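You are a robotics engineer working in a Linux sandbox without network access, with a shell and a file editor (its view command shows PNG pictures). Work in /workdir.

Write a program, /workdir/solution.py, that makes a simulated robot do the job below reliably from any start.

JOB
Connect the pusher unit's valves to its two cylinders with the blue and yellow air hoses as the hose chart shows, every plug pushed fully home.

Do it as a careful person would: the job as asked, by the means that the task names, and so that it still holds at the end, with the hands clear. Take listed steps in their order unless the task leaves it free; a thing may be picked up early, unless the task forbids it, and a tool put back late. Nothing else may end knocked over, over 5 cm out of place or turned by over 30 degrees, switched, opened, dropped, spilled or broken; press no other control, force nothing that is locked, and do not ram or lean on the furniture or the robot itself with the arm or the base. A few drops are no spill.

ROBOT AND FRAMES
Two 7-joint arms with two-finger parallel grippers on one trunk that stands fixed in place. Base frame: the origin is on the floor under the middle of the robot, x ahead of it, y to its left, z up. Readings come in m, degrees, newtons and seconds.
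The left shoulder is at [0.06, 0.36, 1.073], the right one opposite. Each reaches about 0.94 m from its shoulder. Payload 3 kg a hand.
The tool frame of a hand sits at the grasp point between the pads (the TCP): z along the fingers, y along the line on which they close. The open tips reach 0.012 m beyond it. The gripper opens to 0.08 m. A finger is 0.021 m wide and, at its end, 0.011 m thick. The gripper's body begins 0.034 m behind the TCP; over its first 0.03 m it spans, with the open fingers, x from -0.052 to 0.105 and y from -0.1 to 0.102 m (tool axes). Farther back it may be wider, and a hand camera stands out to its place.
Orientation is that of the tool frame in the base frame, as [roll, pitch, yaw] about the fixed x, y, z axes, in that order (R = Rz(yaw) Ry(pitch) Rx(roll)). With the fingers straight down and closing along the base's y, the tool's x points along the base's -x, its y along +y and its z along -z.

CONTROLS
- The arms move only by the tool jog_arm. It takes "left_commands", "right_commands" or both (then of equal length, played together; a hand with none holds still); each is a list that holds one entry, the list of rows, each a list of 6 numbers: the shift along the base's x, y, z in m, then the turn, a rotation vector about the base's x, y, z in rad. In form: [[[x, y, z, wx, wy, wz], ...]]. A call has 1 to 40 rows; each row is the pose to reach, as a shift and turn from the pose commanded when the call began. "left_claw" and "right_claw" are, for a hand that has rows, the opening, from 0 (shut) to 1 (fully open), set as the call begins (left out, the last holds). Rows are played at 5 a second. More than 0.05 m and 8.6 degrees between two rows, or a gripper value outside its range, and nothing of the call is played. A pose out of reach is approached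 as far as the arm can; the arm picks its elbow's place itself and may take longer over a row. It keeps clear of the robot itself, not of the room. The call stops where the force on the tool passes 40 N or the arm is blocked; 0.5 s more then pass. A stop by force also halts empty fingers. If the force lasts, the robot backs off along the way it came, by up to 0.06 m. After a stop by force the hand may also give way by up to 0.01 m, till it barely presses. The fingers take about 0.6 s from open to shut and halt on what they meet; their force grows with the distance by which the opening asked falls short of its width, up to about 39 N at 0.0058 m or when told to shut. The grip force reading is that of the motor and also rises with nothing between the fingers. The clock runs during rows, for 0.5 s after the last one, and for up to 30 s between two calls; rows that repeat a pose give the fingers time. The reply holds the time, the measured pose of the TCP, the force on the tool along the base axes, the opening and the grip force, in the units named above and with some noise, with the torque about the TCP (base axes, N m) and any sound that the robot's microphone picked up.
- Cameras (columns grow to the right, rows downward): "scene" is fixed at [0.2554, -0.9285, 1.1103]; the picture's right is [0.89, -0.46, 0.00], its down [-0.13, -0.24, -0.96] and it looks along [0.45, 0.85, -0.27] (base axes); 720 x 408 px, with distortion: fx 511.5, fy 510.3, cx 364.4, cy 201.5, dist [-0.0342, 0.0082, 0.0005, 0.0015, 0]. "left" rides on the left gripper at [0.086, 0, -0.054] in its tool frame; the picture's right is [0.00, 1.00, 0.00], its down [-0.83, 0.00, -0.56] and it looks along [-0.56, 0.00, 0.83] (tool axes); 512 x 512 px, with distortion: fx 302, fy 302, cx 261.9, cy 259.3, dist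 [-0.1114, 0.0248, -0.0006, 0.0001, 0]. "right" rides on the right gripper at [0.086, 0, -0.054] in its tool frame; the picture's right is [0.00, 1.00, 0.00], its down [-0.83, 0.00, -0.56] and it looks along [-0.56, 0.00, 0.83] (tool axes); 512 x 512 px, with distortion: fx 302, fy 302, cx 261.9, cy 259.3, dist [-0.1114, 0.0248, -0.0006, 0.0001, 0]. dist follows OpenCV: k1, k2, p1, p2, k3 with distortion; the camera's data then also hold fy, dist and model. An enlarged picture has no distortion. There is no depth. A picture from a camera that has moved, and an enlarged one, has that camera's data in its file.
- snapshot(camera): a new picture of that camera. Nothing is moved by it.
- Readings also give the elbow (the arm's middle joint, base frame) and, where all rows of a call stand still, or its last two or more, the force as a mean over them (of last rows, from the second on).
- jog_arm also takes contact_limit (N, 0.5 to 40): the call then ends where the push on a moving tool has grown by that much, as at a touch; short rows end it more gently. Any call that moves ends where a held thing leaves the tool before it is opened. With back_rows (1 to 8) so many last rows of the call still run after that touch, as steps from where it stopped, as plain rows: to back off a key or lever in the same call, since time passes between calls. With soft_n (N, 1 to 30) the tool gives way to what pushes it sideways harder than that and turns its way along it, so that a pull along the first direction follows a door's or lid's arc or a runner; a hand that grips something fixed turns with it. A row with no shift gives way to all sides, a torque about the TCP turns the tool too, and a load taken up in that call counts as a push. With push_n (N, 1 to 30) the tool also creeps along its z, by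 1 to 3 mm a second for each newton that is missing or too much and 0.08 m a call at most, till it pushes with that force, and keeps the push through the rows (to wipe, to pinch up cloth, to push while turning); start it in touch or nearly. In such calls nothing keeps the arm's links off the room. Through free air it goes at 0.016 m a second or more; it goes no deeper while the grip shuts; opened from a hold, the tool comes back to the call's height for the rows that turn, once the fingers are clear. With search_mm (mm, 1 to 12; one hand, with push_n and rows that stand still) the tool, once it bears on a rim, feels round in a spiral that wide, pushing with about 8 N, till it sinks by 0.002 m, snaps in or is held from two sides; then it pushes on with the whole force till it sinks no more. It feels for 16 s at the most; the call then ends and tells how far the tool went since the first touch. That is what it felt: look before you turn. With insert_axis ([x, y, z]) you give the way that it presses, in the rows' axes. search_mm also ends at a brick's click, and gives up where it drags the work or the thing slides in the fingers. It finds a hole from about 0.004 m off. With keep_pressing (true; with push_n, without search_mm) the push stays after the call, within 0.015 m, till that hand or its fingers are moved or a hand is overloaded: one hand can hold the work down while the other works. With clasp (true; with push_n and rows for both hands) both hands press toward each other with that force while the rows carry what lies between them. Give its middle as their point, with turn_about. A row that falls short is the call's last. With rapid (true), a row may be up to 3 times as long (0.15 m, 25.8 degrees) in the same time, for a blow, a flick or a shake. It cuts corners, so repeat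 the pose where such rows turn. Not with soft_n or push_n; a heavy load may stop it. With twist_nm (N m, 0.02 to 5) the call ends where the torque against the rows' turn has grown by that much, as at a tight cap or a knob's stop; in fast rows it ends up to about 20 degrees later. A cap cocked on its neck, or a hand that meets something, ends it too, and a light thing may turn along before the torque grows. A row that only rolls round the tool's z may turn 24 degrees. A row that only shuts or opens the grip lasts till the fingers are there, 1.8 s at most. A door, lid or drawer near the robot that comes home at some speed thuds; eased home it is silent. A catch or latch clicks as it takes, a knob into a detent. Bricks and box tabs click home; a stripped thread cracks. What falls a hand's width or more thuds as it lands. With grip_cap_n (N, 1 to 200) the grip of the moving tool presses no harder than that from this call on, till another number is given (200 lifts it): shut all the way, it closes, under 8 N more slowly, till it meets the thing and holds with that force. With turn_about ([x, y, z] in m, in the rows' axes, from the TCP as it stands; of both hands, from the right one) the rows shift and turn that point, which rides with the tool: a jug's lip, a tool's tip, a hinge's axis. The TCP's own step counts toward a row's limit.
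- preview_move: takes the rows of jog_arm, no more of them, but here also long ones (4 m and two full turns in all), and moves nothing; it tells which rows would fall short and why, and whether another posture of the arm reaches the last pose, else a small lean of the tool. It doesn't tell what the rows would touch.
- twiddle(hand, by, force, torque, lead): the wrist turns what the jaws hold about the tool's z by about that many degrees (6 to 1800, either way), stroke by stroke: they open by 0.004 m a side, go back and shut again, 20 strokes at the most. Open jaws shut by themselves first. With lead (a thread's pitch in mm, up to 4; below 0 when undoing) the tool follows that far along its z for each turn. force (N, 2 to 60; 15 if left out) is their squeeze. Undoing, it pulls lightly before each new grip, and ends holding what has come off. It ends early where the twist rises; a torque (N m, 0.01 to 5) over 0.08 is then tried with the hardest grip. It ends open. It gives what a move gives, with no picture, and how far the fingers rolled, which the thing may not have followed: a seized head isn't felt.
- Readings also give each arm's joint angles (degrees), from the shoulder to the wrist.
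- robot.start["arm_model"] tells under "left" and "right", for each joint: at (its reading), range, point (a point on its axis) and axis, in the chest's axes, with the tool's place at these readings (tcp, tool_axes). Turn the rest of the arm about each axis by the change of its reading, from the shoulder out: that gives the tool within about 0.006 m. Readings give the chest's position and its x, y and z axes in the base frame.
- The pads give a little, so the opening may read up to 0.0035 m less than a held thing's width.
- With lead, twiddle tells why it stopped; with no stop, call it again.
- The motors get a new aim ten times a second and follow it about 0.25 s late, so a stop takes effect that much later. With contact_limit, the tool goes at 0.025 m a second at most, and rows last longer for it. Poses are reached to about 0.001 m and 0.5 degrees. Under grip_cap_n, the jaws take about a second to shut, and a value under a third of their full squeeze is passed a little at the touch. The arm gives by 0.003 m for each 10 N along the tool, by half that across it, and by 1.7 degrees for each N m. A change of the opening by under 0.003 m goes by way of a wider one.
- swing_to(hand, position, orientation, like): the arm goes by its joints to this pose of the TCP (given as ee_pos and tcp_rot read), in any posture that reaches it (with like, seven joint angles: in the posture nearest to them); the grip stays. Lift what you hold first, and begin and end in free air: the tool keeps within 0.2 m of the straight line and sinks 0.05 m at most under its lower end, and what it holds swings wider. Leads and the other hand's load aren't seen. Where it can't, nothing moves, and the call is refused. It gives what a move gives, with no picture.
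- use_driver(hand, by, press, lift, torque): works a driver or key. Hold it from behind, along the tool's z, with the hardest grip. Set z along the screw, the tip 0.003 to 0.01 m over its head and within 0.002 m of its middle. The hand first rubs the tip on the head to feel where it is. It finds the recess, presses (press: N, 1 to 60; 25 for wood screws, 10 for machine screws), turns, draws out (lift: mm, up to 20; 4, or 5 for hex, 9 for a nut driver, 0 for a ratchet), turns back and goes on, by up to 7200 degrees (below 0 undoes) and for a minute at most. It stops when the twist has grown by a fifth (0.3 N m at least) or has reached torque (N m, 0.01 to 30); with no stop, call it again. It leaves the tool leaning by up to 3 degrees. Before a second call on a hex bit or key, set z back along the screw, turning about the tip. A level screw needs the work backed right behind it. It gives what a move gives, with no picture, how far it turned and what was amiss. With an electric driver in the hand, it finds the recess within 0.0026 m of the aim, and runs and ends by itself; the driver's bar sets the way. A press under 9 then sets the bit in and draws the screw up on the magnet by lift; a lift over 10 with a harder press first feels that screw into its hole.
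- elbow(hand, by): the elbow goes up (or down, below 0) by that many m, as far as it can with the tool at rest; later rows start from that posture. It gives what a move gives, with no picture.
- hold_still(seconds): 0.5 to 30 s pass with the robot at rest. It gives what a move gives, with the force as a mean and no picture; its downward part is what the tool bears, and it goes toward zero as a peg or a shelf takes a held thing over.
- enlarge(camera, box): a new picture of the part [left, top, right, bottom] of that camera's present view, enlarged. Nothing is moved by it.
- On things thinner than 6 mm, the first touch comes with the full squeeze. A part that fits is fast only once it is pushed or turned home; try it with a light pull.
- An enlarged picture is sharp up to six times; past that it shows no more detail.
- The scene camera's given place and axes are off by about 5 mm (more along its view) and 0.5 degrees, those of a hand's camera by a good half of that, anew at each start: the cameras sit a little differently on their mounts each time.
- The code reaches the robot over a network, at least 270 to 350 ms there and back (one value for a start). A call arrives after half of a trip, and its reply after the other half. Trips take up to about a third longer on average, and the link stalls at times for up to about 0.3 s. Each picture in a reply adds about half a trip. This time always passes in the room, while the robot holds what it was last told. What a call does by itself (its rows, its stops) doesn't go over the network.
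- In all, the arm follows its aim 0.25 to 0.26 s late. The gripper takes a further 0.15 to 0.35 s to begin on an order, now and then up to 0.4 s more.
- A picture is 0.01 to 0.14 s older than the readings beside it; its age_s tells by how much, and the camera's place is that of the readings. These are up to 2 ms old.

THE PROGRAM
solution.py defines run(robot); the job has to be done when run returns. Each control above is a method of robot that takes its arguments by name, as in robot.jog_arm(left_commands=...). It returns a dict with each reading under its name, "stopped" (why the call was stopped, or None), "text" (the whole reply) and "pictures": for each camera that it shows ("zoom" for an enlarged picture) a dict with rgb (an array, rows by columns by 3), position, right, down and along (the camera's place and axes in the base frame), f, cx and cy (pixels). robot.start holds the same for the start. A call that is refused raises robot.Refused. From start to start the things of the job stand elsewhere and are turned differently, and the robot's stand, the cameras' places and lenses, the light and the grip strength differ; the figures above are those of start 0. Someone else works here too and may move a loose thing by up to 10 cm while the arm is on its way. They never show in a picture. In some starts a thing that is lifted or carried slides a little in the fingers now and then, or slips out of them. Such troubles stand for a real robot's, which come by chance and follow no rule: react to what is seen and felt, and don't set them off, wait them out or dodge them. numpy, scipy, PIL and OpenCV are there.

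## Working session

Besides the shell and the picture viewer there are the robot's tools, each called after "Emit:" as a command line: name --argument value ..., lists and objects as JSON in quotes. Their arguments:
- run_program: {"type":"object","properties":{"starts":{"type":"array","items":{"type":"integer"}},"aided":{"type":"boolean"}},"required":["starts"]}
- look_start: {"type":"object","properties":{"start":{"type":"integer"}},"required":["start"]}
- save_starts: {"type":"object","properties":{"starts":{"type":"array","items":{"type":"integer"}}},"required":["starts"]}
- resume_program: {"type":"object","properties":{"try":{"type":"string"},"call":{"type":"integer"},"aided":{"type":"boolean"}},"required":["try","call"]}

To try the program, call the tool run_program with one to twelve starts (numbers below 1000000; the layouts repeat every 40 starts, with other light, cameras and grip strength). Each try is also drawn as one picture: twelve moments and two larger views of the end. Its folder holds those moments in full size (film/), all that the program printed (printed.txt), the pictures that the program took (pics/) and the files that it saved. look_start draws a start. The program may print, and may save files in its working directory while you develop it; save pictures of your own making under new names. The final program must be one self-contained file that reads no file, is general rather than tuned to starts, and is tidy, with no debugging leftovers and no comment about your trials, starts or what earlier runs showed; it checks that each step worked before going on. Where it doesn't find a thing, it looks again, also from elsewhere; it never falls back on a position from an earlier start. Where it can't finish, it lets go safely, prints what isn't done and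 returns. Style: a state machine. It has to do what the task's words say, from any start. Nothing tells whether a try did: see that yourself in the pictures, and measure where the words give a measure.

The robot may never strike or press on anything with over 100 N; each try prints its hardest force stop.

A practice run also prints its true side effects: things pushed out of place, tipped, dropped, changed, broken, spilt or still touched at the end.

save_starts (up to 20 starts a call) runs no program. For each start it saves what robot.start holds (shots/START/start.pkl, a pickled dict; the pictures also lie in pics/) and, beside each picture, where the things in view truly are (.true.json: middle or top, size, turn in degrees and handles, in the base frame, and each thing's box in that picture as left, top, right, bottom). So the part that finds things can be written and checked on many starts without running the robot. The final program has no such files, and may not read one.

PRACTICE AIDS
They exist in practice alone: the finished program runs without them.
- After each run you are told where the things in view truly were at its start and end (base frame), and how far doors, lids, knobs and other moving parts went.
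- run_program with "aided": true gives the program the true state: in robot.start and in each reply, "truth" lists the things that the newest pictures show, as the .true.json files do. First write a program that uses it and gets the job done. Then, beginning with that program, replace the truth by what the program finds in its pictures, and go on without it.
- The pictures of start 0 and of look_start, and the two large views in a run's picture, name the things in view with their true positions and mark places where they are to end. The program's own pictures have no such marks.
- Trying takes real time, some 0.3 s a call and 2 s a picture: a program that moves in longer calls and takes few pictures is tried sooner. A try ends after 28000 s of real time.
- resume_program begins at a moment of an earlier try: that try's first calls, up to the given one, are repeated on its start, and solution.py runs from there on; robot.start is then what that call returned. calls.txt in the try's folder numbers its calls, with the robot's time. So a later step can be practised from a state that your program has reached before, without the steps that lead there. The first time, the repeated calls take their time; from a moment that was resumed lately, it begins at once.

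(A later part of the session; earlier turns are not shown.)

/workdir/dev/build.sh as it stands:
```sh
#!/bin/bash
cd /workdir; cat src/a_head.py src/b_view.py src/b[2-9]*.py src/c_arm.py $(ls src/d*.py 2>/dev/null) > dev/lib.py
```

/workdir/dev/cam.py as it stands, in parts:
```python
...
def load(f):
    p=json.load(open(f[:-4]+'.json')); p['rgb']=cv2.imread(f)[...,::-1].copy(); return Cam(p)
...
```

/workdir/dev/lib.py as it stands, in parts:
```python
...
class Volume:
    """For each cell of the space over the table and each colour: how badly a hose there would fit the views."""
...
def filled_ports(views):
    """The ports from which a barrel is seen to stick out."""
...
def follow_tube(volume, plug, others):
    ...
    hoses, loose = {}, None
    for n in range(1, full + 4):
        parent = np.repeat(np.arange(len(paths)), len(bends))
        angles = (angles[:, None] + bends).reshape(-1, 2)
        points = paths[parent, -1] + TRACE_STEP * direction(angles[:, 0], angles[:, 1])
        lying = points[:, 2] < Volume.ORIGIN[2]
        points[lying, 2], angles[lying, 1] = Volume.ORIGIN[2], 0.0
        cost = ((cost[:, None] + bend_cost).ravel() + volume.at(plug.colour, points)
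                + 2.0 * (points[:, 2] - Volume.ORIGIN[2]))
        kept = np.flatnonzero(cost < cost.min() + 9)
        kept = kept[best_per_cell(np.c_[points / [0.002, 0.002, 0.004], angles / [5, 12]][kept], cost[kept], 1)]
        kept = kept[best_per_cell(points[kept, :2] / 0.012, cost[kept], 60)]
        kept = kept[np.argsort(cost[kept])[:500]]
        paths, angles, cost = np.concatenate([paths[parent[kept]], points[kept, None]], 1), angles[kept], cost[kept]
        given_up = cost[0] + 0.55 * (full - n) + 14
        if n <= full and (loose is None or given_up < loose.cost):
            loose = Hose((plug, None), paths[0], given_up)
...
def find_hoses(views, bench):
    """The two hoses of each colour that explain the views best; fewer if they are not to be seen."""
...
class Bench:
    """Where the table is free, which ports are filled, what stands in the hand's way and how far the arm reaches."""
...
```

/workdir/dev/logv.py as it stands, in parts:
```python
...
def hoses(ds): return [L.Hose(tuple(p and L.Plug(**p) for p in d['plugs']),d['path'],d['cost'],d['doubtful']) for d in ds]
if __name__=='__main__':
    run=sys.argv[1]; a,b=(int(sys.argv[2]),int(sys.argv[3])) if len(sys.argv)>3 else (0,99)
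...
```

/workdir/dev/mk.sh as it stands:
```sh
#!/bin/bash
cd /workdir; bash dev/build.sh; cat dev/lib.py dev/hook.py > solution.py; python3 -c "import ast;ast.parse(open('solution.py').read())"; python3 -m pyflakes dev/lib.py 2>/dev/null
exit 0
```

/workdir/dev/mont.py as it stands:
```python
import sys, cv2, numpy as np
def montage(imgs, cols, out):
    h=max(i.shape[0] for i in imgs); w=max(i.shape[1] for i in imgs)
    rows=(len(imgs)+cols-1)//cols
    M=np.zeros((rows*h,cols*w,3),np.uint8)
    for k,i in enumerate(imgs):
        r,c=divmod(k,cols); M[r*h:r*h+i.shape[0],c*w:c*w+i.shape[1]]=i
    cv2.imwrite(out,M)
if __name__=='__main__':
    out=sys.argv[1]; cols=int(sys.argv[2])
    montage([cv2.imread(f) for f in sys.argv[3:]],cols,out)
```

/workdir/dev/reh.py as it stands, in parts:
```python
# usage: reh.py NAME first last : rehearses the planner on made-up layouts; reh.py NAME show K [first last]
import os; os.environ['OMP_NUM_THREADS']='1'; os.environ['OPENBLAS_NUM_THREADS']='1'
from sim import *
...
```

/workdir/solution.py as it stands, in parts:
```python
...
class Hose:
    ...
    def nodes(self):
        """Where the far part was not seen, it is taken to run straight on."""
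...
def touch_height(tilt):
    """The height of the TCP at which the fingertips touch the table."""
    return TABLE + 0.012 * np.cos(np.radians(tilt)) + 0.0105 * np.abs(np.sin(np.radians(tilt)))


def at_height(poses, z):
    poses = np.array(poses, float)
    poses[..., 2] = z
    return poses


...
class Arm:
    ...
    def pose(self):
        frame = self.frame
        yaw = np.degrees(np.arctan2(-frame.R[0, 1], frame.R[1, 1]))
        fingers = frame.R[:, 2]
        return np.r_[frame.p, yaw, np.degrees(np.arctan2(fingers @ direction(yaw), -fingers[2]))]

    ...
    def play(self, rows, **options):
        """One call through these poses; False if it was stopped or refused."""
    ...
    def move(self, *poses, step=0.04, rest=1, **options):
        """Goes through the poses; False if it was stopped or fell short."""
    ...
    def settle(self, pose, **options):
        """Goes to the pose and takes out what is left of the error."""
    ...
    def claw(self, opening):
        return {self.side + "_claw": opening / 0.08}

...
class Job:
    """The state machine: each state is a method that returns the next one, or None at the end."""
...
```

View /workdir/dev/m.png

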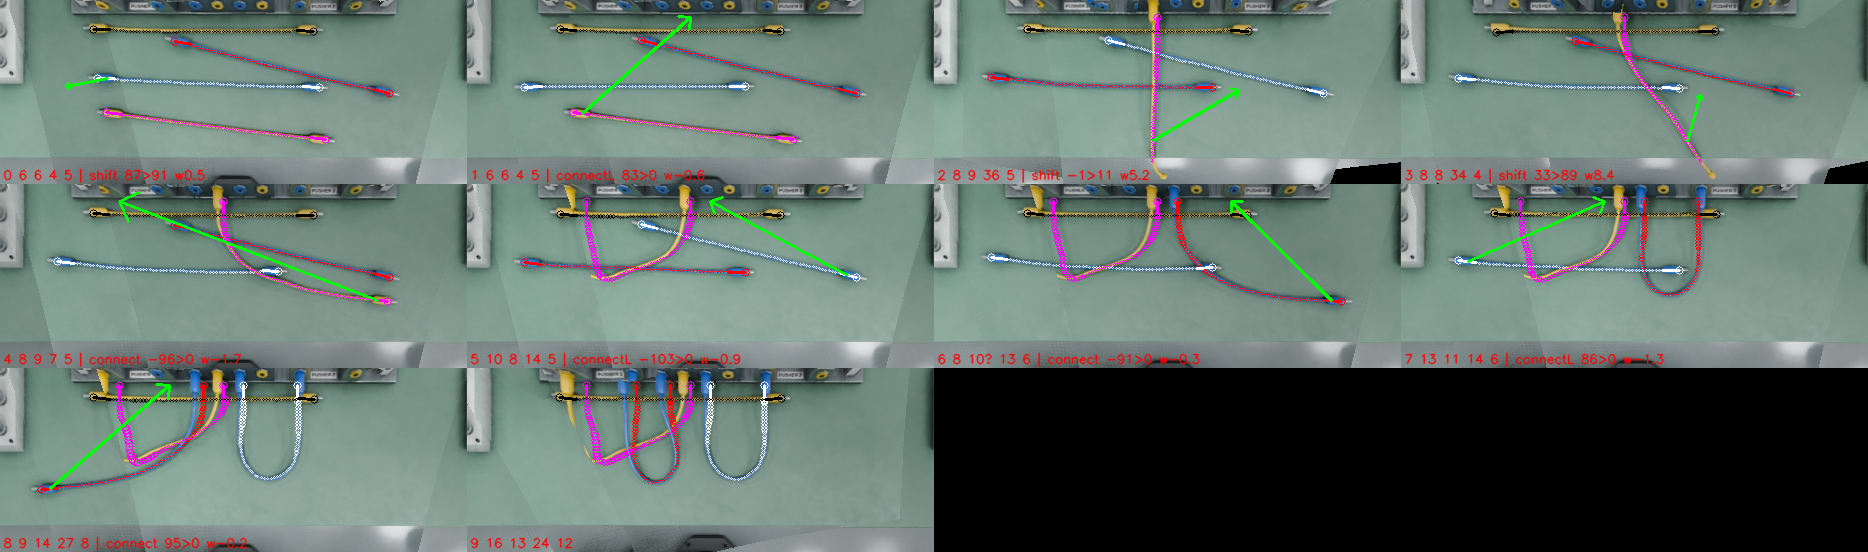

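```bash
cd /workdir && python3 -c "
import json,glob,numpy as np
for s in range(40):
    T={}
    for f in glob.glob(f'shots/{s}/pics/*.true.json'):
        for t in json.load(open(f))['things']:
            if 'hose' in t['name']: T[(t['name'],tuple(t['centre']))]=t
    H=[t for t in T.values() if 'air hose' in t['name']]
    P=[t for t in T.values() if 'plug' in t['name']]
    out=[]
    for h in H:
        c=np.array(h['corners'])[:,:2]; out.append((round(c[:,0].max()-0.7955,3),round(c[:,0].min()-0.7955,3),round(h['centre'][0]-0.7955,3)))
    out.sort(reverse=True)
    print(s,len(H),out[:2], 'min plug x %.3f'%(min(p['centre'][0] for p in P)-0.7955))
"
```

```text
0 4 [(np.float64(-0.041), np.float64(-0.125), -0.088), (np.float64(-0.051), np.float64(-0.154), -0.095)] min plug x -0.180
1 4 [(np.float64(-0.025), np.float64(-0.079), -0.061), (np.float64(-0.051), np.float64(-0.062), -0.054)] min plug x -0.225
2 4 [(np.float64(-0.022), np.float64(-0.051), -0.037), (np.float64(-0.062), np.float64(-0.101), -0.083)] min plug x -0.184
3 4 [(np.float64(-0.036), np.float64(-0.052), -0.045), (np.float64(-0.099), np.float64(-0.111), -0.106)] min plug x -0.212
4 4 [(np.float64(-0.014), np.float64(-0.194), -0.096), (np.float64(-0.079), np.float64(-0.102), -0.093)] min plug x -0.209
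5 4 [(np.float64(-0.027), np.float64(-0.166), -0.106), (np.float64(-0.043), np.float64(-0.16), -0.105)] min plug x -0.233
6 4 [(np.float64(-0.044), np.float64(-0.105), -0.081), (np.float64(-0.052), np.float64(-0.092), -0.071)] min plug x -0.182
7 4 [(np.float64(-0.033), np.float64(-0.049), -0.042), (np.float64(-0.131), np.float64(-0.137), -0.135)] min plug x -0.228
8 4 [(np.float64(-0.014), np.float64(-0.07), -0.056), (np.float64(-0.016), np.float64(-0.062), -0.053)] min plug x -0.210
9 4 [(np.float64(-0.031), np.float64(-0.034), -0.034), (np.float64(-0.096), np.float64(-0.215), -0.15)] min plug x -0.224
10 4 [(np.float64(-0.025), np.float64(-0.043), -0.034), (np.float64(-0.06), np.float64(-0.081), -0.068)] min plug x -0.212
11 4 [(np.float64(-0.017), np.float64(-0.11), -0.047), (np.float64(-0.078), np.float64(-0.088), -0.069)] min plug x -0.224
12 4 [(np.float64(-0.07), np.float64(-0.083), -0.078), (np.float64(-0.113), np.float64(-0.118), -0.116)] min plug x -0.231
13 4 [(np.float64(-0.077), np.float64(-0.081), -0.087), (np.float64(-0.088), np.float64(-0.127), -0.11)] min plug x -0.206
14 4 [(np.float64(-0.028), np.float64(-0.053), -0.04), (np.float64(-0.046), np.float64(-0.089), -0.048)] min plug x -0.196
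15 4 [(np.float64(-0.03), np.float64(-0.125), -0.077), (np.float64(-0.064), np.float64(-0.109), -0.056)] min plug x -0.199
16 4 [(np.float64(-0.022), np.float64(-0.142), -0.082), (np.float64(-0.072), np.float64(-0.142), -0.099)] min plug x -0.202
17 4 [(np.float64(-0.074), np.float64(-0.102), -0.089), (np.float64(-0.139), np.float64(-0.172), -0.155)] min plug x -0.230
18 4 [(np.float64(-0.023), np.float64(-0.031), -0.028), (np.float64(-0.031), np.float64(-0.066), -0.049)] min plug x -0.223
19 4 [(np.float64(-0.025), np.float64(-0.113), -0.065), (np.float64(-0.034), np.float64(-0.137), -0.088)] min plug x -0.176
20 4 [(np.float64(-0.033), np.float64(-0.064), -0.049), (np.float64(-0.037), np.float64(-0.064), -0.051)] min plug x -0.204
21 4 [(np.float64(-0.056), np.float64(-0.062), -0.06), (np.float64(-0.081), np.float64(-0.115), -0.1)] min plug x -0.226
22 4 [(np.float64(-0.038), np.float64(-0.127), -0.084), (np.float64(-0.062), np.float64(-0.081), -0.075)] min plug x -0.223
23 4 [(np.float64(-0.015), np.float64(-0.024), -0.034), (np.float64(-0.035), np.float64(-0.131), -0.088)] min plug x -0.157
24 4 [(np.float64(-0.039), np.float64(-0.167), -0.107), (np.float64(-0.064), np.float64(-0.089), -0.078)] min plug x -0.211
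25 4 [(np.float64(-0.053), np.float64(-0.054), -0.054), (np.float64(-0.108), np.float64(-0.194), -0.152)] min plug x -0.200
26 4 [(np.float64(-0.062), np.float64(-0.064), -0.065), (np.float64(-0.107), np.float64(-0.131), -0.12)] min plug x -0.215
27 4 [(np.float64(-0.044), np.float64(-0.129), -0.088), (np.float64(-0.066), np.float64(-0.086), -0.087)] min plug x -0.207
28 4 [(np.float64(-0.019), np.float64(-0.136), -0.09), (np.float64(-0.027), np.float64(-0.126), -0.069)] min plug x -0.216
29 4 [(np.float64(-0.026), np.float64(-0.042), -0.035), (np.float64(-0.064), np.float64(-0.07), -0.055)] min plug x -0.199
30 4 [(np.float64(-0.013), np.float64(-0.135), -0.079), (np.float64(-0.036), np.float64(-0.066), -0.065)] min plug x -0.142
31 4 [(np.float64(-0.066), np.float64(-0.109), -0.089), (np.float64(-0.083), np.float64(-0.104), -0.094)] min plug x -0.227
32 4 [(np.float64(-0.022), np.float64(-0.074), -0.068), (np.float64(-0.025), np.float64(-0.095), -0.083)] min plug x -0.232
33 4 [(np.float64(-0.032), np.float64(-0.053), -0.043), (np.float64(-0.072), np.float64(-0.089), -0.081)] min plug x -0.215
34 4 [(np.float64(-0.022), np.float64(-0.024), -0.024), (np.float64(-0.049), np.float64(-0.13), -0.092)] min plug x -0.221
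35 4 [(np.float64(-0.06), np.float64(-0.07), -0.067), (np.float64(-0.079), np.float64(-0.08), -0.081)] min plug x -0.207
36 4 [(np.float64(-0.04), np.float64(-0.062), -0.052), (np.float64(-0.068), np.float64(-0.118), -0.095)] min plug x -0.207
37 4 [(np.float64(-0.049), np.float64(-0.053), -0.052), (np.float64(-0.072), np.float64(-0.169), -0.115)] min plug x -0.198
38 4 [(np.float64(-0.029), np.float64(-0.162), -0.09), (np.float64(-0.076), np.float64(-0.112), -0.089)] min plug x -0.200
39 4 [(np.float64(-0.029), np.float64(-0.129), -0.083), (np.float64(-0.045), np.float64(-0.114), -0.052)] min plug x -0.222
```

```bash
cd /workdir && cat dev/probe4.py; cat dev/io_.py; sed -n 1,30p runs/021_start34/log.txt | cut -c1-220
```

```text
def _lay(self):
    arm=self.arm; out=[]; rng=np.random.default_rng(1)
    def shot(tag):
        p=self.robot.snapshot(camera='scene')['pictures']['scene']; out.append((tag,p,arm.pose))
    port='2A'; W=laying_way(arm.pose,port,-0.16)
    for k in range(10):
        start=np.array([-0.17,rng.uniform(-0.25,0.1),HANG,-90 if k%3 else 90,20.]); W=laying_way(start,port,-0.16)
        arm.move(start,step=0.02)
        arm.move(*W[2:4], step=0.012, rest=6)
        arm.move(W[4],step=0.02,rest=0); shot(k)
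        arm.move(*W[5:7],step=0.02,rest=0); shot(k)
        arm.move(*W[7:9],step=0.02,rest=0); shot(k)
        arm.move(*W[9:],step=0.02,rest=0); shot(k)
        arm.move([-0.06,-0.018,0.035,0,20],step=0.015,rest=0); shot(k)
        arm.move([-0.11,-0.018,HANG,40,20],step=0.02,rest=0)
        if arm.width<0.0108: break
    _pk.dump((out,arm.work.p,arm.work.R,self.step.hose.colour),open('lays.pkl','wb'))
    self.way=W; self.steps=100; self.attempts=9
    return _l0(self)
_l0=Job.lay_out; _lay.__name__='lay_out'; Job.lay_out=_lay
import glob,json,pickle,os
import numpy as np, cv2
from mont import montage
def pic(f):
    p=json.load(open(f[:-4]+'.json')); p['rgb']=cv2.imread(f)[...,::-1].copy(); return p
def mkarm(L,run):
    up,uR,ep,eR,mp,mR,g=pickle.load(open(run+'/cal.pkl','rb'))
    a=L.Arm.__new__(L.Arm); a.side='right'; a.work=L.Frame(up,uR); a.camera_error=L.Frame(ep,eR); a.mount=L.Frame(mp,mR); a.gains=g; a.reply={'right_width':0.08}
    return a
def ortho(L,v,img,z,res=0.001,x=(0.02,-0.32),y=(0.45,-0.45)):
    X,Y=np.meshgrid(np.arange(x[0],x[1],-res),np.arange(y[0],y[1],-res),indexing='ij')
    return L.sample(img,v.project(np.stack([X,Y,0*X+z],-1)))
def draw(L,V,H,k=1,x=(0.02,-0.28),y=(0.42,-0.42),res=0.001):
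    W=np.array([ortho(L,v,v.clear,L.TABLE+0.003,res,x,y) for v in V])
    I=[ortho(L,v,v.rgb,L.TABLE+0.003,res,x,y) for v in V]
    im=np.zeros_like(I[0])
    for j in [0,3,2,1][-len(V):] if len(V)==4 else range(len(V)): im[W[j]>0.9]=I[j][W[j]>0.9]
    im=im[...,::-1].copy()
    px=lambda p:(int(round((y[0]-p[1])/res)),int(round((x[0]-p[0])/res)))
    for n,h in enumerate(H):
        col=[(0,0,255),(255,255,255),(255,0,255),(0,0,0)][n%4]
        for p in h.path: cv2.circle(im,px(p),1+int((p[2]-L.TABLE)/0.012),col,1)
        for p in h.plugs:
            if p: cv2.line(im,px(p.along(-0.03)),px(p.front),col,2); cv2.circle(im,px(p.front),4,col,1)
    return im,px
prepare (call 0)
   play 1 14 -> [0.35, 0.5, 1.12] [0.0, 0.0] at [0.3503, 0.4996, 1.1207] [-0.0, 0.1] w 0.08 F [-0.6, 0.2, -0.9] {} t 3.5  
find_unit (call 1)
   play 2 9 -> [0.62, -0.15, 1.0] [0.0, 5.0] at [0.6201, -0.1493, 0.9989] [-0.2, 4.9] w 0.0799 F [-0.2, 0.0, -0.6] {'right_claw': 1.0} t 6.2  
   view 0 call 3
calibrate (call 3)
   play 4 7 -> [-0.08, 0.1, 0.1] [0.0, 28.0] at [-0.0803, 0.0994, 0.1] [0.4, 28.1] w 0.0799 F [1.1, -0.2, 0.1] {} t 9.0  
   view 1 call 5
   play 6 9 -> [-0.09, 0.06, 0.11] [-45.0, 12.0] at [-0.0899, 0.0602, 0.1109] [-45.3, 11.7] w 0.0799 F [-0.4, 0.0, 0.1] {} t 12.2  
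   view 2 call 7
   play 8 15 -> [-0.09, -0.06, 0.11] [45.0, 12.0] at [-0.0895, -0.0605, 0.1099] [45.0, 12.3] w 0.0799 F [-0.3, -0.3, -0.5] {} t 16.5  
   view 3 call 9
   play 10 9 -> [-0.08, -0.1, 0.1] [0.0, 28.0] at [-0.0805, -0.1002, 0.1003] [0.1, 27.8] w 0.0799 F [-1.0, 0.5, -0.4] {} t 19.6  
   view 4 call 11
   play 12 8 -> [-0.07, 0.0, 0.14] [0.0, -12.0] at [-0.0699, 0.0007, 0.1395] [0.2, -12.0] w 0.0799 F [-1.1, -0.6, 0.5] {} t 22.5  
   view 5 call 13
   unit [0.7942, -0.1791, 0.7753] [-0.0005, 0.0014, 0.0004]
survey (call 13)
   play 14 8 -> [-0.17, 0.22, 0.235] [0.0, 0.0] at [-0.1698, 0.2199, 0.2349] [-0.3, 0.2] w 0.0799 F [-0.2, -0.8, 0.5] {'right_claw': 1.0} t 25.7  
   view 6 call 15
   play 16 5 -> [-0.1, 0.08, 0.21] [0.0, -15.0] at [-0.0997, 0.0795, 0.2104] [0.2, -14.9] w 0.0799 F [-0.5, -0.2, -0.6] {'right_claw': 1.0} t 28.1  
   view 7 call 17
   play 18 5 -> [-0.1, -0.08, 0.21] [0.0, -15.0] at [-0.0997, -0.0795, 0.2089] [0.2, -14.9] w 0.0799 F [-1.0, 0.2, -0.5] {'right_claw': 1.0} t 30.5  
   view 8 call 19
   play 20 5 -> [-0.17, -0.22, 0.235] [0.0, 0.0] at [-0.17, -0.2197, 0.2357] [-0.4, -0.3] w 0.0799 F [0.1, 1.1, 0.2] {'right_claw': 1.0} t 33.5  
   view 9 call 21
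   hoses [(0, (None, None), 6, False, True), (0, (None, None), 5, False, True), (1, (None, None), 3, False, True), (1, (None, None), 4, False, True)] cpu 18.9
plan (call 21)
   step shift 0 (None, None) 2 [-0.111, 0.227, -0.023, 87.34, 0.0] [-0.125, 0.301, -0.023, 91.008, 0.0] None 0.49 cpu 4.9
approach (call 21)
```

```bash
cd /workdir && cat > dev/probe5.py <<'E'
_T=[0]; _LAST=[None]
def _plan(self):
    arm=self.arm; k=_T[0]; _T[0]+=1
    H=sorted(self.hoses,key=lambda h:-h.nodes()[:,0].mean()); h=H[0]; n=h.nodes()
    if k==0 and n[:,0].max()<-0.06:
        for t in (27,22):
          for y in (0.25,0.205,0.16,0.115,0.085,0.054,0.036,0,-0.16):
            p=np.array([-0.032,y,touch_height(t)+0.0016,0,t])
            arm.move(at_height(p,0.03),**arm.claw(0)); arm.settle(p,contact_limit=4)
            arm.move(p+[0.03,0,0,0,0],step=0.001,contact_limit=2.5)
            print('lim',t,y,'%.4f %.4f'%(arm.pose[0],arm.pose[2]-p[2]),np.round(arm.reply['right_torque'],2).tolist(),np.round(arm.reply['right_wrist_force']).tolist())
            arm.move(p,at_height(p,0.03),step=0.01,rest=0)
        return None
    if _LAST[0] is not None:
        y=_LAST[0][1]; c=[g.nodes()[np.argmin(np.linalg.norm(g.nodes()[:,:2]-_LAST[0][:2]+[0.01,0],axis=1))] for g in self.hoses if g.colour==_LAST[1]]
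        c=min(c,key=lambda q:np.linalg.norm(q[:2]-_LAST[0][:2]+[0.01,0])); print('  moved %.4f'%(c[0]-_LAST[0][0]))
    offs=[-0.002,0.0,0.002,-0.005,-0.009,0.0035]
    if k>=len(offs): return None
    node=[24,10,28,6,17,8][k]; q=n[node]; t=27; rear=0.012*np.sin(np.radians(t))-0.0105*np.cos(np.radians(t))
    p=np.array([min(q[0]+offs[k]-rear,-0.021),q[1],touch_height(t)+0.001,0,t]); _LAST[:]=[q,h.colour]
    arm.move(at_height(p,0.11),**arm.claw(0)); arm.move(at_height(p,0.02),step=0.02); arm.settle(at_height(p,p[2]+0.013),contact_limit=4)
    arm.move(p,step=0.0015,contact_limit=3); z=arm.pose[2]-p[2]
    arm.play([arm.pose+[-0.002*i,0,0,0,0] for i in range(1,16)],push_n=3)
    print('off %.4f tube x %.4f stop %.4f end %.4f %.4f'%(p[0]+rear-q[0],q[0],z,arm.pose[0]-p[0],arm.pose[2]-p[2]),arm.reply['stopped'])
    arm.move(at_height(arm.pose,0.11),step=0.015,rest=0)
    return self.survey
_plan.__name__='plan'; Job.plan=_plan
E
bash dev/mk.sh; cat dev/probe5.py >> solution.py
```

```text
(no output)
```

Emit:
run_program --starts '[13,34]'

```text
start 13: the program ran to its end; ended at 311 s after 122 calls; force stops 1, the hardest at 40 N; side effects: none; picture: runs/024_start13/film.png
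truly, at the start (base frame, m): blue air hose middle [0.622, -0.293, 0.743]; blue hose plug middle [0.651, -0.103, 0.747], turned 172.0 degrees; blue hose plug middle [0.596, -0.483, 0.747], turned -8.0 degrees; yellow air hose middle [0.6, -0.103, 0.743]; yellow hose plug middle [0.59, 0.088, 0.747], turned -177.0 degrees; yellow hose plug middle [0.611, -0.295, 0.747], turned 3.0 degrees; blue air hose middle [0.685, -0.108, 0.743]; blue hose plug middle [0.71, 0.082, 0.747], turned 172.0 degrees; blue hose plug middle [0.666, -0.299, 0.747], turned -6.0 degrees; yellow air hose middle [0.709, -0.277, 0.743]; yellow hose plug middle [0.722, -0.086, 0.747], turned 171.0 degrees; yellow hose plug middle [0.716, -0.468, 0.747], turned 3.0 degrees; guide pillar middle [0.7, 0.225, 0.784], turned 0.0 degrees
truly, at the end (base frame, m): blue air hose middle [0.622, -0.293, 0.743]; blue hose plug middle [0.651, -0.103, 0.747], turned 172.0 degrees; blue hose plug middle [0.596, -0.483, 0.747], turned -8.0 degrees; yellow air hose middle [0.6, -0.103, 0.743]; yellow hose plug middle [0.59, 0.088, 0.747], turned -177.0 degrees; yellow hose plug middle [0.611, -0.295, 0.747], turned 3.0 degrees; blue air hose middle [0.685, -0.108, 0.743]; blue hose plug middle [0.71, 0.082, 0.747], turned 172.0 degrees; blue hose plug middle [0.666, -0.299, 0.747], turned -6.0 degrees; yellow air hose middle [0.709, -0.277, 0.743]; yellow hose plug middle [0.722, -0.086, 0.747], turned 171.0 degrees; yellow hose plug middle [0.716, -0.468, 0.747], turned 3.0 degrees; bronze filter middle [0.755, -0.62, 0.757], turned 0.0 degrees; bronze filter middle [0.805, -0.62, 0.757], turned 0.0 degrees; bronze filter middle [0.705, -0.62, 0.757], turned 0.0 degrees
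lim 27 0.25 -0.0079 0.0001 [0.0, 0.01, -0.01] [0.0, -0.0, 0.0]
lim 27 0.205 -0.0106 -0.0004 [-0.02, 0.0, -0.01] [-0.0, -1.0, 1.0]
lim 27 0.16 -0.0129 -0.0010 [0.02, -0.01, -0.03] [-0.0, -0.0, 0.0]
lim 27 0.115 -0.0103 0.0005 [0.0, 0.01, -0.02] [0.0, -0.0, 0.0]
lim 27 0.085 -0.0270 -0.0017 [0.0, -0.03, -0.04] [0.0, -0.0, -0.0]
lim 27 0.054 -0.0132 0.0007 [0.03, -0.03, 0.0] [0.0, -0.0, 0.0]
lim 27 0.036 -0.0130 -0.0010 [-0.01, 0.0, -0.02] [-1.0, 0.0, -0.0]
lim 27 0 -0.0132 -0.0008 [0.02, -0.01, -0.05] [-1.0, -0.0, -0.0]
lim 27 -0.16 -0.0121 -0.0005 [0.0, 0.02, -0.01] [0.0, -1.0, 1.0]
lim 22 0.25 -0.0117 -0.0006 [0.01, -0.03, -0.01] [0.0, -1.0, -1.0]
lim 22 0.205 -0.0118 -0.0002 [0.0, -0.05, -0.02] [-1.0, -1.0, 0.0]
lim 22 0.16 -0.0179 -0.0005 [0.01, -0.01, 0.0] [-0.0, -1.0, 0.0]
lim 22 0.115 -0.0131 0.0002 [-0.02, 0.02, -0.02] [-0.0, -0.0, 0.0]
lim 22 0.085 -0.0162 0.0017 [-0.04, -0.05, 0.02] [-1.0, 0.0, 0.0]
lim 22 0.054 -0.0192 -0.0014 [-0.02, -0.16, 0.05] [-2.0, 1.0, -0.0]
lim 22 0.036 -0.0192 -0.0003 [0.01, -0.06, 0.03] [-0.0, 0.0, 0.0]
lim 22 0 -0.0188 0.0020 [0.02, 0.01, -0.04] [-0.0, 0.0, 0.0]
lim 22 -0.16 -0.0172 0.0001 [0.03, -0.05, 0.04] [-1.0, 0.0, 0.0]
 | real 164

start 34: the program ran to its end; ended at 286 s after 112 calls; force stops 0; side effects: none; picture: runs/024_start34/film.png
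truly, at the start (base frame, m): blue air hose middle [0.704, -0.267, 0.743]; blue hose plug middle [0.75, -0.081, 0.747], turned 166.0 degrees; blue hose plug middle [0.66, -0.454, 0.747], turned -14.0 degrees; yellow air hose middle [0.597, -0.148, 0.743]; yellow hose plug middle [0.621, 0.042, 0.747], turned 173.0 degrees; yellow hose plug middle [0.575, -0.339, 0.747], turned -7.0 degrees; blue air hose middle [0.675, -0.135, 0.743]; blue hose plug middle [0.684, 0.057, 0.747], turned 178.0 degrees; blue hose plug middle [0.668, -0.326, 0.747], turned -2.0 degrees; yellow air hose middle [0.771, -0.126, 0.743]; yellow hose plug middle [0.773, 0.066, 0.747], turned 180.0 degrees; yellow hose plug middle [0.771, -0.318, 0.747], turned 0.0 degrees; guide pillar middle [0.7, 0.225, 0.784], turned 0.0 degrees; guide pillar middle [0.75, 0.225, 0.784], turned 0.0 degrees; guide pillar middle [0.8, 0.225, 0.784], turned 0.0 degrees; thick guide pillar middle [0.85, 0.225, 0.784], turned 0.0 degrees
truly, at the end (base frame, m): blue air hose middle [0.696, -0.267, 0.743]; blue hose plug middle [0.72, -0.077, 0.747], turned -5.0 degrees; blue hose plug middle [0.66, -0.456, 0.747], turned 170.0 degrees; yellow air hose middle [0.597, -0.148, 0.743]; yellow hose plug middle [0.621, 0.042, 0.747], turned 173.0 degrees; yellow hose plug middle [0.575, -0.339, 0.747], turned -7.0 degrees; blue air hose middle [0.675, -0.135, 0.743]; blue hose plug middle [0.684, 0.057, 0.747], turned 178.0 degrees; blue hose plug middle [0.668, -0.326, 0.747], turned -2.0 degrees; yellow air hose middle [0.733, -0.121, 0.743]; yellow hose plug middle [0.723, 0.071, 0.747], turned -178.0 degrees; yellow hose plug middle [0.741, -0.312, 0.747], turned -1.0 degrees; bronze filter middle [0.705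, -0.62, 0.757], turned 0.0 degrees; bronze filter middle [0.755, -0.62, 0.757], turned 0.0 degrees; bronze filter middle [0.805, -0.62, 0.757], turned 0.0 degrees; pick head body middle [0.625, -0.78, 0.769], turned -84.0 degrees
off -0.0020 tube x -0.0287 stop 0.0007 end -0.0248 0.0002 None
  moved -0.0116
off 0.0000 tube x -0.0346 stop 0.0024 end -0.0247 0.0012 None
  moved -0.0157
off 0.0020 tube x -0.0345 stop 0.0014 end -0.0256 0.0007 None
  moved -0.0212
off -0.0050 tube x -0.0479 stop 0.0003 end -0.0253 -0.0009 None
  moved -0.0059
off -0.0090 tube x -0.0484 stop -0.0002 end -0.0265 -0.0008 None
  moved -0.0011
off 0.0035 tube x -0.0525 stop 0.0035 end -0.0270 0.0032 None
  moved -0.0184
 | real 284
```

```bash
cd /workdir; grep -n -i "force\|blocked" runs/024_start13/log.txt | cut -c1-330 | head -5; echo; grep -n -B3 -A2 "40" runs/024_start13/log.txt | grep -i -B3 -A2 "passed\|over 40\|40 N" | cut -c1-330 | head -20; python3 - <<'E'
import sys; sys.path.insert(0,'dev')
from logv import *
np.set_printoptions(precision=4,suppress=True,linewidth=200)
LOG,view,fs=load('runs/024_start34')
for e in LOG[:3]:
    if e[0]=='survey':
        H=hoses(e[2]); h=max(H,key=lambda h:h.nodes()[:,0].mean()); n=h.nodes(); print(n[::2,0]); print(n[::2,2]-L.TABLE); print(n[::2,1])
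E
grep -n "play" runs/024_start34/log.txt | sed -n 12,22p | cut -c1-250
```

```text
33:   play 26 32 -> [-0.002, 0.25, -0.0179] [0.0, 27.0] at [-0.0079, 0.2503, -0.0179] [-0.1, 27.1] w 0.0001 F [0.0, -0.4, 0.5] {'contact_limit': 2.5} t 68.4 stopped in row 25 (right hand): the force on the tool changed by as much as was asked; the commanded 
38:   play 31 32 -> [-0.002, 0.205, -0.0179] [0.0, 27.0] at [-0.0106, 0.2044, -0.0184] [-0.1, 27.2] w 0.0001 F [-0.4, -1.0, 0.6] {'contact_limit': 2.5} t 83.0 stopped in row 25 (right hand): the force on the tool changed by as much as was asked; the commanded 
44:   play 37 31 -> [-0.002, 0.16, -0.0179] [0.0, 27.0] at [-0.0129, 0.16, -0.019] [0.1, 27.0] w 0.0001 F [-0.5, -0.2, 0.0] {'contact_limit': 2.5} t 97.9 stopped in row 21 (right hand): the force on the tool changed by as much as was asked; the commanded 
49:   play 42 31 -> [-0.002, 0.115, -0.0179] [0.0, 27.0] at [-0.0103, 0.1155, -0.0175] [0.1, 27.1] w 0.0001 F [0.1, -0.2, 0.0] {'contact_limit': 2.5} t 112.1 stopped in row 25 (right hand): the force on the tool changed by as much as was asked; the commanded 
55:   play 48 32 -> [-0.002, 0.085, -0.0179] [0.0, 27.0] at [-0.027, 0.084, -0.0197] [0.0, 27.1] w 0.0001 F [0.3, -0.1, -0.2] {'contact_limit': 2.5} t 124.2 stopped in row 8 (right hand): the force on the tool passed its limit at 40 N (the readings are from 

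52-   play 45 7 -> [-0.032, 0.085, -0.0179] [0.0, 27.0] at [-0.031, 0.0836, -0.0165] [0.0, 27.1] w 0.0001 F [-0.6, -0.6, -0.1] {'contact_limit': 4} t 118.9  
53-   play 46 3 -> [-0.032, 0.085, -0.0179] [0.0, 27.0] at [-0.0317, 0.0847, -0.0173] [0.1, 27.0] w 0.0001 F [0.9, -0.2, 0.1] {'contact_limit': 4} t 120.3  
54-   play 47 3 -> [-0.032, 0.085, -0.0179] [0.0, 27.0] at [-0.0326, 0.0848, -0.0183] [0.0, 27.1] w 0.0001 F [0.1, -0.4, 0.5] {'contact_limit': 4} t 121.8  
55:   play 48 32 -> [-0.002, 0.085, -0.0179] [0.0, 27.0] at [-0.027, 0.084, -0.0197] [0.0, 27.1] w 0.0001 F [0.3, -0.1, -0.2] {'contact_limit': 2.5} t 124.2 stopped in row 8 (right hand): the force on the tool passed its limit at 40 N (the readings are from 
56-   play 49 6 -> [-0.032, 0.085, 0.03] [0.0, 27.0] at [-0.0326, 0.0859, 0.0282] [0.0, 27.0] w 0.0001 F [-0.3, -0.1, -0.3] {} t 126.3  
57-   play 50 2 -> [-0.032, 0.054, 0.03] [0.0, 27.0] at [-0.0309, 0.0541, 0.0312] [0.1, 27.0] w 0.0001 F [-0.2, -1.5, -0.2] {'right_claw': 0.0} t 127.5  
[-0.0237 -0.0242 -0.0246 -0.0258 -0.027  -0.028  -0.0279 -0.0273 -0.027  -0.0274 -0.0279 -0.0283 -0.0287 -0.0283 -0.0272 -0.0266 -0.0248 -0.0257]
[0.0111 0.0109 0.0088 0.0087 0.0086 0.0085 0.0084 0.0083 0.0082 0.0081 0.0081 0.008  0.0079 0.0078 0.0077 0.0076 0.0074 0.0086]
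[ 0.2585  0.2342  0.2104  0.1864  0.1623  0.1382  0.1141  0.09    0.0659  0.0418  0.0177 -0.0064 -0.0305 -0.0546 -0.0786 -0.1027 -0.1264 -0.1508]
[-0.0252 -0.0268 -0.0284 -0.0299 -0.0321 -0.0346 -0.036  -0.0372 -0.0374 -0.0387 -0.0408 -0.0406 -0.0403 -0.0403 -0.0382 -0.0361 -0.0359 -0.0353]
[0.0078 0.0091 0.008  0.0086 0.0092 0.0098 0.0083 0.0039 0.0025 0.0025 0.0025 0.0025 0.0025 0.0025 0.0025 0.0025 0.006  0.0087]
[ 0.2585  0.2342  0.2104  0.1861  0.1619  0.1377  0.1135  0.0897  0.0655  0.0412  0.0169 -0.0074 -0.0317 -0.056  -0.0802 -0.1045 -0.1278 -0.1521]
[-0.0508 -0.051  -0.0512 -0.0514 -0.0516 -0.0503 -0.0469 -0.0446 -0.0433 -0.0432 -0.0413 -0.0387 -0.0373 -0.0368 -0.0345 -0.0331 -0.0347 -0.0363]
[0.0093 0.0095 0.0097 0.0098 0.0099 0.0092 0.0042 0.0025 0.0025 0.0025 0.0025 0.0025 0.0025 0.0025 0.0025 0.0025 0.0073 0.0104]
[ 0.2586  0.2342  0.2101  0.1858  0.1615  0.1373  0.1137  0.0897  0.0655  0.0412  0.017  -0.0072 -0.0314 -0.0557 -0.0799 -0.1041 -0.1265 -0.1506]
29:   play 22 9 -> [-0.0268, -0.0305, 0.11] [0.0, 27.0] at [-0.0247, -0.0308, 0.1107] [0.2, 26.9] w 0.0001 F [-0.8, 0.0, -1.0] {'right_claw': 0.0} t 53.1  
30:   play 23 6 -> [-0.0268, -0.0305, 0.02] [0.0, 27.0] at [-0.0288, -0.0297, 0.0194] [-0.3, 27.2] w 0.0001 F [-0.1, -0.5, -0.6] {} t 55.1  
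31:   play 24 5 -> [-0.0268, -0.0305, -0.0055] [0.0, 27.0] at [-0.0257, -0.0313, -0.0061] [0.2, 27.1] w 0.0001 F [-0.1, -0.7, -0.7] {'contact_limit': 4} t 57.3  
32:   play 25 3 -> [-0.0268, -0.0305, -0.0055] [0.0, 27.0] at [-0.0275, -0.0303, -0.0058] [-0.3, 27.1] w 0.0001 F [0.7, -0.6, 0.7] {'contact_limit': 4} t 58.7  
33:   play 26 3 -> [-0.0268, -0.0305, -0.0055] [0.0, 27.0] at [-0.0264, -0.0303, -0.0057] [0.1, 26.6] w 0.0001 F [-0.4, -0.9, -1.4] {'contact_limit': 4} t 60.0  
34:   play 27 10 -> [-0.0268, -0.0305, -0.0185] [0.0, 27.0] at [-0.0263, -0.0304, -0.0179] [0.2, 27.1] w 0.0001 F [0.2, 0.1, -0.3] {'contact_limit': 3} t 62.8  
35:   play 28 15 -> [-0.0563, -0.0304, -0.0179] [0.2, 27.1] at [-0.0516, -0.0305, -0.0184] [0.3, 27.6] w 0.0001 F [2.9, 0.6, 6.9] {'push_n': 3} t 66.6  
36:   play 29 9 -> [-0.0516, -0.0305, 0.11] [0.3, 27.6] at [-0.0532, -0.0315, 0.1049] [0.2, 27.0] w 0.0001 F [0.6, 1.0, 0.0] {} t 69.2  
38:   play 30 8 -> [-0.17, -0.22, 0.235] [0.0, 0.0] at [-0.1707, -0.2191, 0.2353] [-0.2, 0.3] w 0.0796 F [-0.3, 0.2, -0.1] {'right_claw': 1.0} t 71.6  
40:   play 32 5 -> [-0.1, -0.08, 0.21] [0.0, -15.0] at [-0.0986, -0.0791, 0.2092] [-0.3, -15.2] w 0.0796 F [1.2, -0.6, 0.3] {'right_claw': 1.0} t 73.8  
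42:   play 34 5 -> [-0.1, 0.08, 0.21] [0.0, -15.0] at [-0.1003, 0.0786, 0.2108] [0.1, -14.9] w 0.0796 F [0.0, -0.4, 0.9] {'right_claw': 1.0} t 76.2  
```

```bash
cd /workdir && cat > dev/t18.py <<'E'
# heights of traced tubes in first surveys, for several height priors
import os; os.environ['OMP_NUM_THREADS']='1'
import sys,re,types; sys.path.insert(0,'/workdir/dev')
from logv import *
cv2.setNumThreads(1)
src=open('dev/lib.py').read()
def variant(a):
    m=types.ModuleType('v'); sys.modules['v']=m
    s=src.replace("+ 2.0 * (points[:, 2] - Volume.ORIGIN[2]))","+ 2.0 * (points[:, 2] - Volume.ORIGIN[2]) + %g * np.minimum((points[:, 2] - Volume.ORIGIN[2]) / 0.005, 1))"%a); assert s!=src
    exec(compile(s,'v','exec'),m.__dict__); return m
M={a:variant(a) for a in (0,0.05,0.12)}
def job(a):
    run,k=a; LOG,view,fs=load(run); S=[e for e in LOG if e[0]=='survey']; e=S[min(k,len(S)-1)]; V=[view(i) for i in range(e[1]-4,e[1])]; out=''; R=[]
    for a,m in M.items():
        B=m.Bench(V,np.array([-0.73,-0.2,0.3]),m.filled_ports(V)); H=m.find_hoses(V,B); H.sort(key=lambda h:(h.colour,round(h.nodes()[:,0].mean(),2))); N=[h.nodes() for h in H]; R.append(N)
        out+=' | '+' '.join('%.0f%s/%.1f'%(h.cost,'s'*sum(map(bool,h.ports)),1000*(n[9:26,2].mean()-L.TABLE)) for h,n in zip(H,N))
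    return run[-11:]+' %d'%k+out
if __name__=='__main__':
    import multiprocessing as mp
    runs=sorted(glob.glob('runs/021_*'))+sorted(glob.glob('runs/020_*'))
    with mp.Pool(2) as p:
        for r in p.imap(job,[(r,k) for k in (0,7) for r in runs]): print(r,flush=True)
E
bash dev/build.sh; time timeout 570 python3 dev/t18.py
```

```text
021_start24 0 | 6/2.5 6/2.7 8/7.3 4/2.5 | 6/2.5 7/2.5 7/2.5 4/2.5 | 6/2.5 7/2.5 8/2.5 4/2.5
021_start30 0 | 9/2.5 9/6.1 9/2.5 10/4.9 | 9/2.5 10/5.3 9/2.5 11/2.5 | 9/2.5 12/3.5 9/2.5 10/2.5
021_start31 0 | 8/3.5 8/5.6 7/2.5 8/2.5 | 8/3.5 8/2.5 7/2.5 8/2.5 | 8/2.5 8/2.5 7/2.5 8/2.5
021_start34 0 | 6/2.5 6/6.0 4/2.5 5/6.6 | 6/2.5 6/2.5 4/2.5 6/2.5 | 6/2.5 7/2.5 4/2.5 6/2.5
021_start35 0 | 7/3.3 11/5.5 9/3.6 8/2.5 | 7/2.5 11/2.5 9/2.5 8/2.5 | 7/2.5 11/2.5 9/2.5 8/2.5
021_start37 0 | 5/2.5 6/6.0 7/2.5 4/2.5 | 5/2.5 7/2.5 7/2.5 4/2.5 | 5/2.5 7/2.5 7/2.5 4/2.5
021_start38 0 | 5/3.8 8/2.5 6/2.5 4/5.8 | 5/2.5 8/2.5 6/2.5 6/2.5 | 5/2.5 8/2.5 7/2.5 6/2.5
021_start39 0 | 5/2.5 9/2.6 5/2.5 5/7.4 | 5/2.5 10/2.6 5/2.5 6/2.5 | 5/2.5 10/2.6 5/2.5 6/2.5
020_start30 0 | 9/6.1 9/8.7 9/2.5 11/3.1 | 9/2.5 11/4.6 9/2.5 11/2.5 | 9/2.5 12/4.2 9/2.5 11/2.5
020_start31 0 | 8/3.0 7/2.5 6/2.5 8/2.5 | 9/3.0 7/2.5 6/2.5 8/2.5 | 8/2.5 8/2.5 6/2.5 8/2.5
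020_start32 0 | 8/2.5 7/3.0 4/2.5 4/2.5 | 8/2.5 8/3.0 4/2.5 4/2.5 | 8/2.5 8/2.5 4/2.5 4/2.5
020_start33 0 | 5/2.5 6/6.3 4/5.7 5/5.8 | 5/2.5 6/2.5 5/2.5 5/2.5 | 5/2.5 7/2.5 5/2.5 5/2.5
021_start24 7 | 13ss/11.4 11ss/10.0 17/7.4 11/2.5 | 15ss/11.4 14ss/10.0 16/2.5 11/2.5 | 19ss/11.4 17ss/9.5 16/2.5 11/2.5
021_start30 7 | 17ss/9.3 38ss/6.4 12/2.5 12s/7.1 | 45ss/7.3 45ss/6.5 13/2.5 13s/6.5 | 45ss/7.0 45ss/6.5 13/2.5 14s/6.5
021_start31 7 | 10/2.5 10s/6.4 21ss/9.8 13ss/8.3 | 10/2.5 11s/6.5 23ss/8.7 15ss/7.7 | 10/2.5 13s/6.4 29ss/7.7 45ss/5.9
021_start34 7 | 10/2.5 8/2.7 14ss/17.6 5/7.3 | 11/2.5 8/2.5 16ss/16.3 6/3.1 | 11/2.5 8/2.5 19ss/15.4 7/3.1
021_start35 7 | 6/2.5 15ss/9.0 10/2.8 10s/3.6 | 6/2.5 16ss/8.9 10/2.5 11s/3.6 | 6/2.5 45ss/4.5 11/2.5 12s/3.6
021_start37 7 | 5/2.5 10ss/10.0 10/6.7 9ss/9.4 | 5/2.5 13ss/9.7 10/2.5 11ss/8.8 | 5/2.5 19ss/9.0 10/2.5 16ss/8.2
021_start38 7 | 11/7.2 10ss/10.0 5/6.5 8ss/9.5 | 11/2.5 12ss/10.0 6/2.5 45ss/3.8 | 11/2.5 45ss/4.6 6/2.5 45ss/4.3
021_start39 7 | 9/2.5 11ss/8.5 7/2.5 9ss/8.3 | 9/2.5 45ss/6.8 7/2.5 45ss/3.7 | 9/2.5 45ss/6.8 7/2.5 45ss/3.7
020_start30 7 | 9/2.5 45ss/4.8 11/2.5 11s/8.8 | 8/2.5 45ss/4.9 11/2.5 12s/6.5 | 9/2.5 45ss/4.9 11/2.5 13s/6.5
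020_start31 7 | 9s/4.0 16ss/8.4 10/2.5 14ss/12.4 | 10s/4.0 20ss/7.9 10/2.5 17ss/13.3 | 11s/3.4 45ss/7.2 10/2.5 20ss/12.3
020_start32 7 | 11/2.5 8s/4.7 10ss/10.0 17ss/5.9 | 11/2.5 9s/4.7 13ss/10.5 45ss/5.4 | 11/2.5 10s/4.1 28ss/9.2 45ss/5.1
020_start33 7 | 6/3.8 10ss/9.0 9ss/11.8 7/2.5 | 6/2.5 15ss/7.8 12ss/9.3 7/2.5 | 6/2.5 45ss/4.7 45ss/5.9 7/2.5
real	9m0.118s
user	16m48.336s
sys	0m29.978s
```

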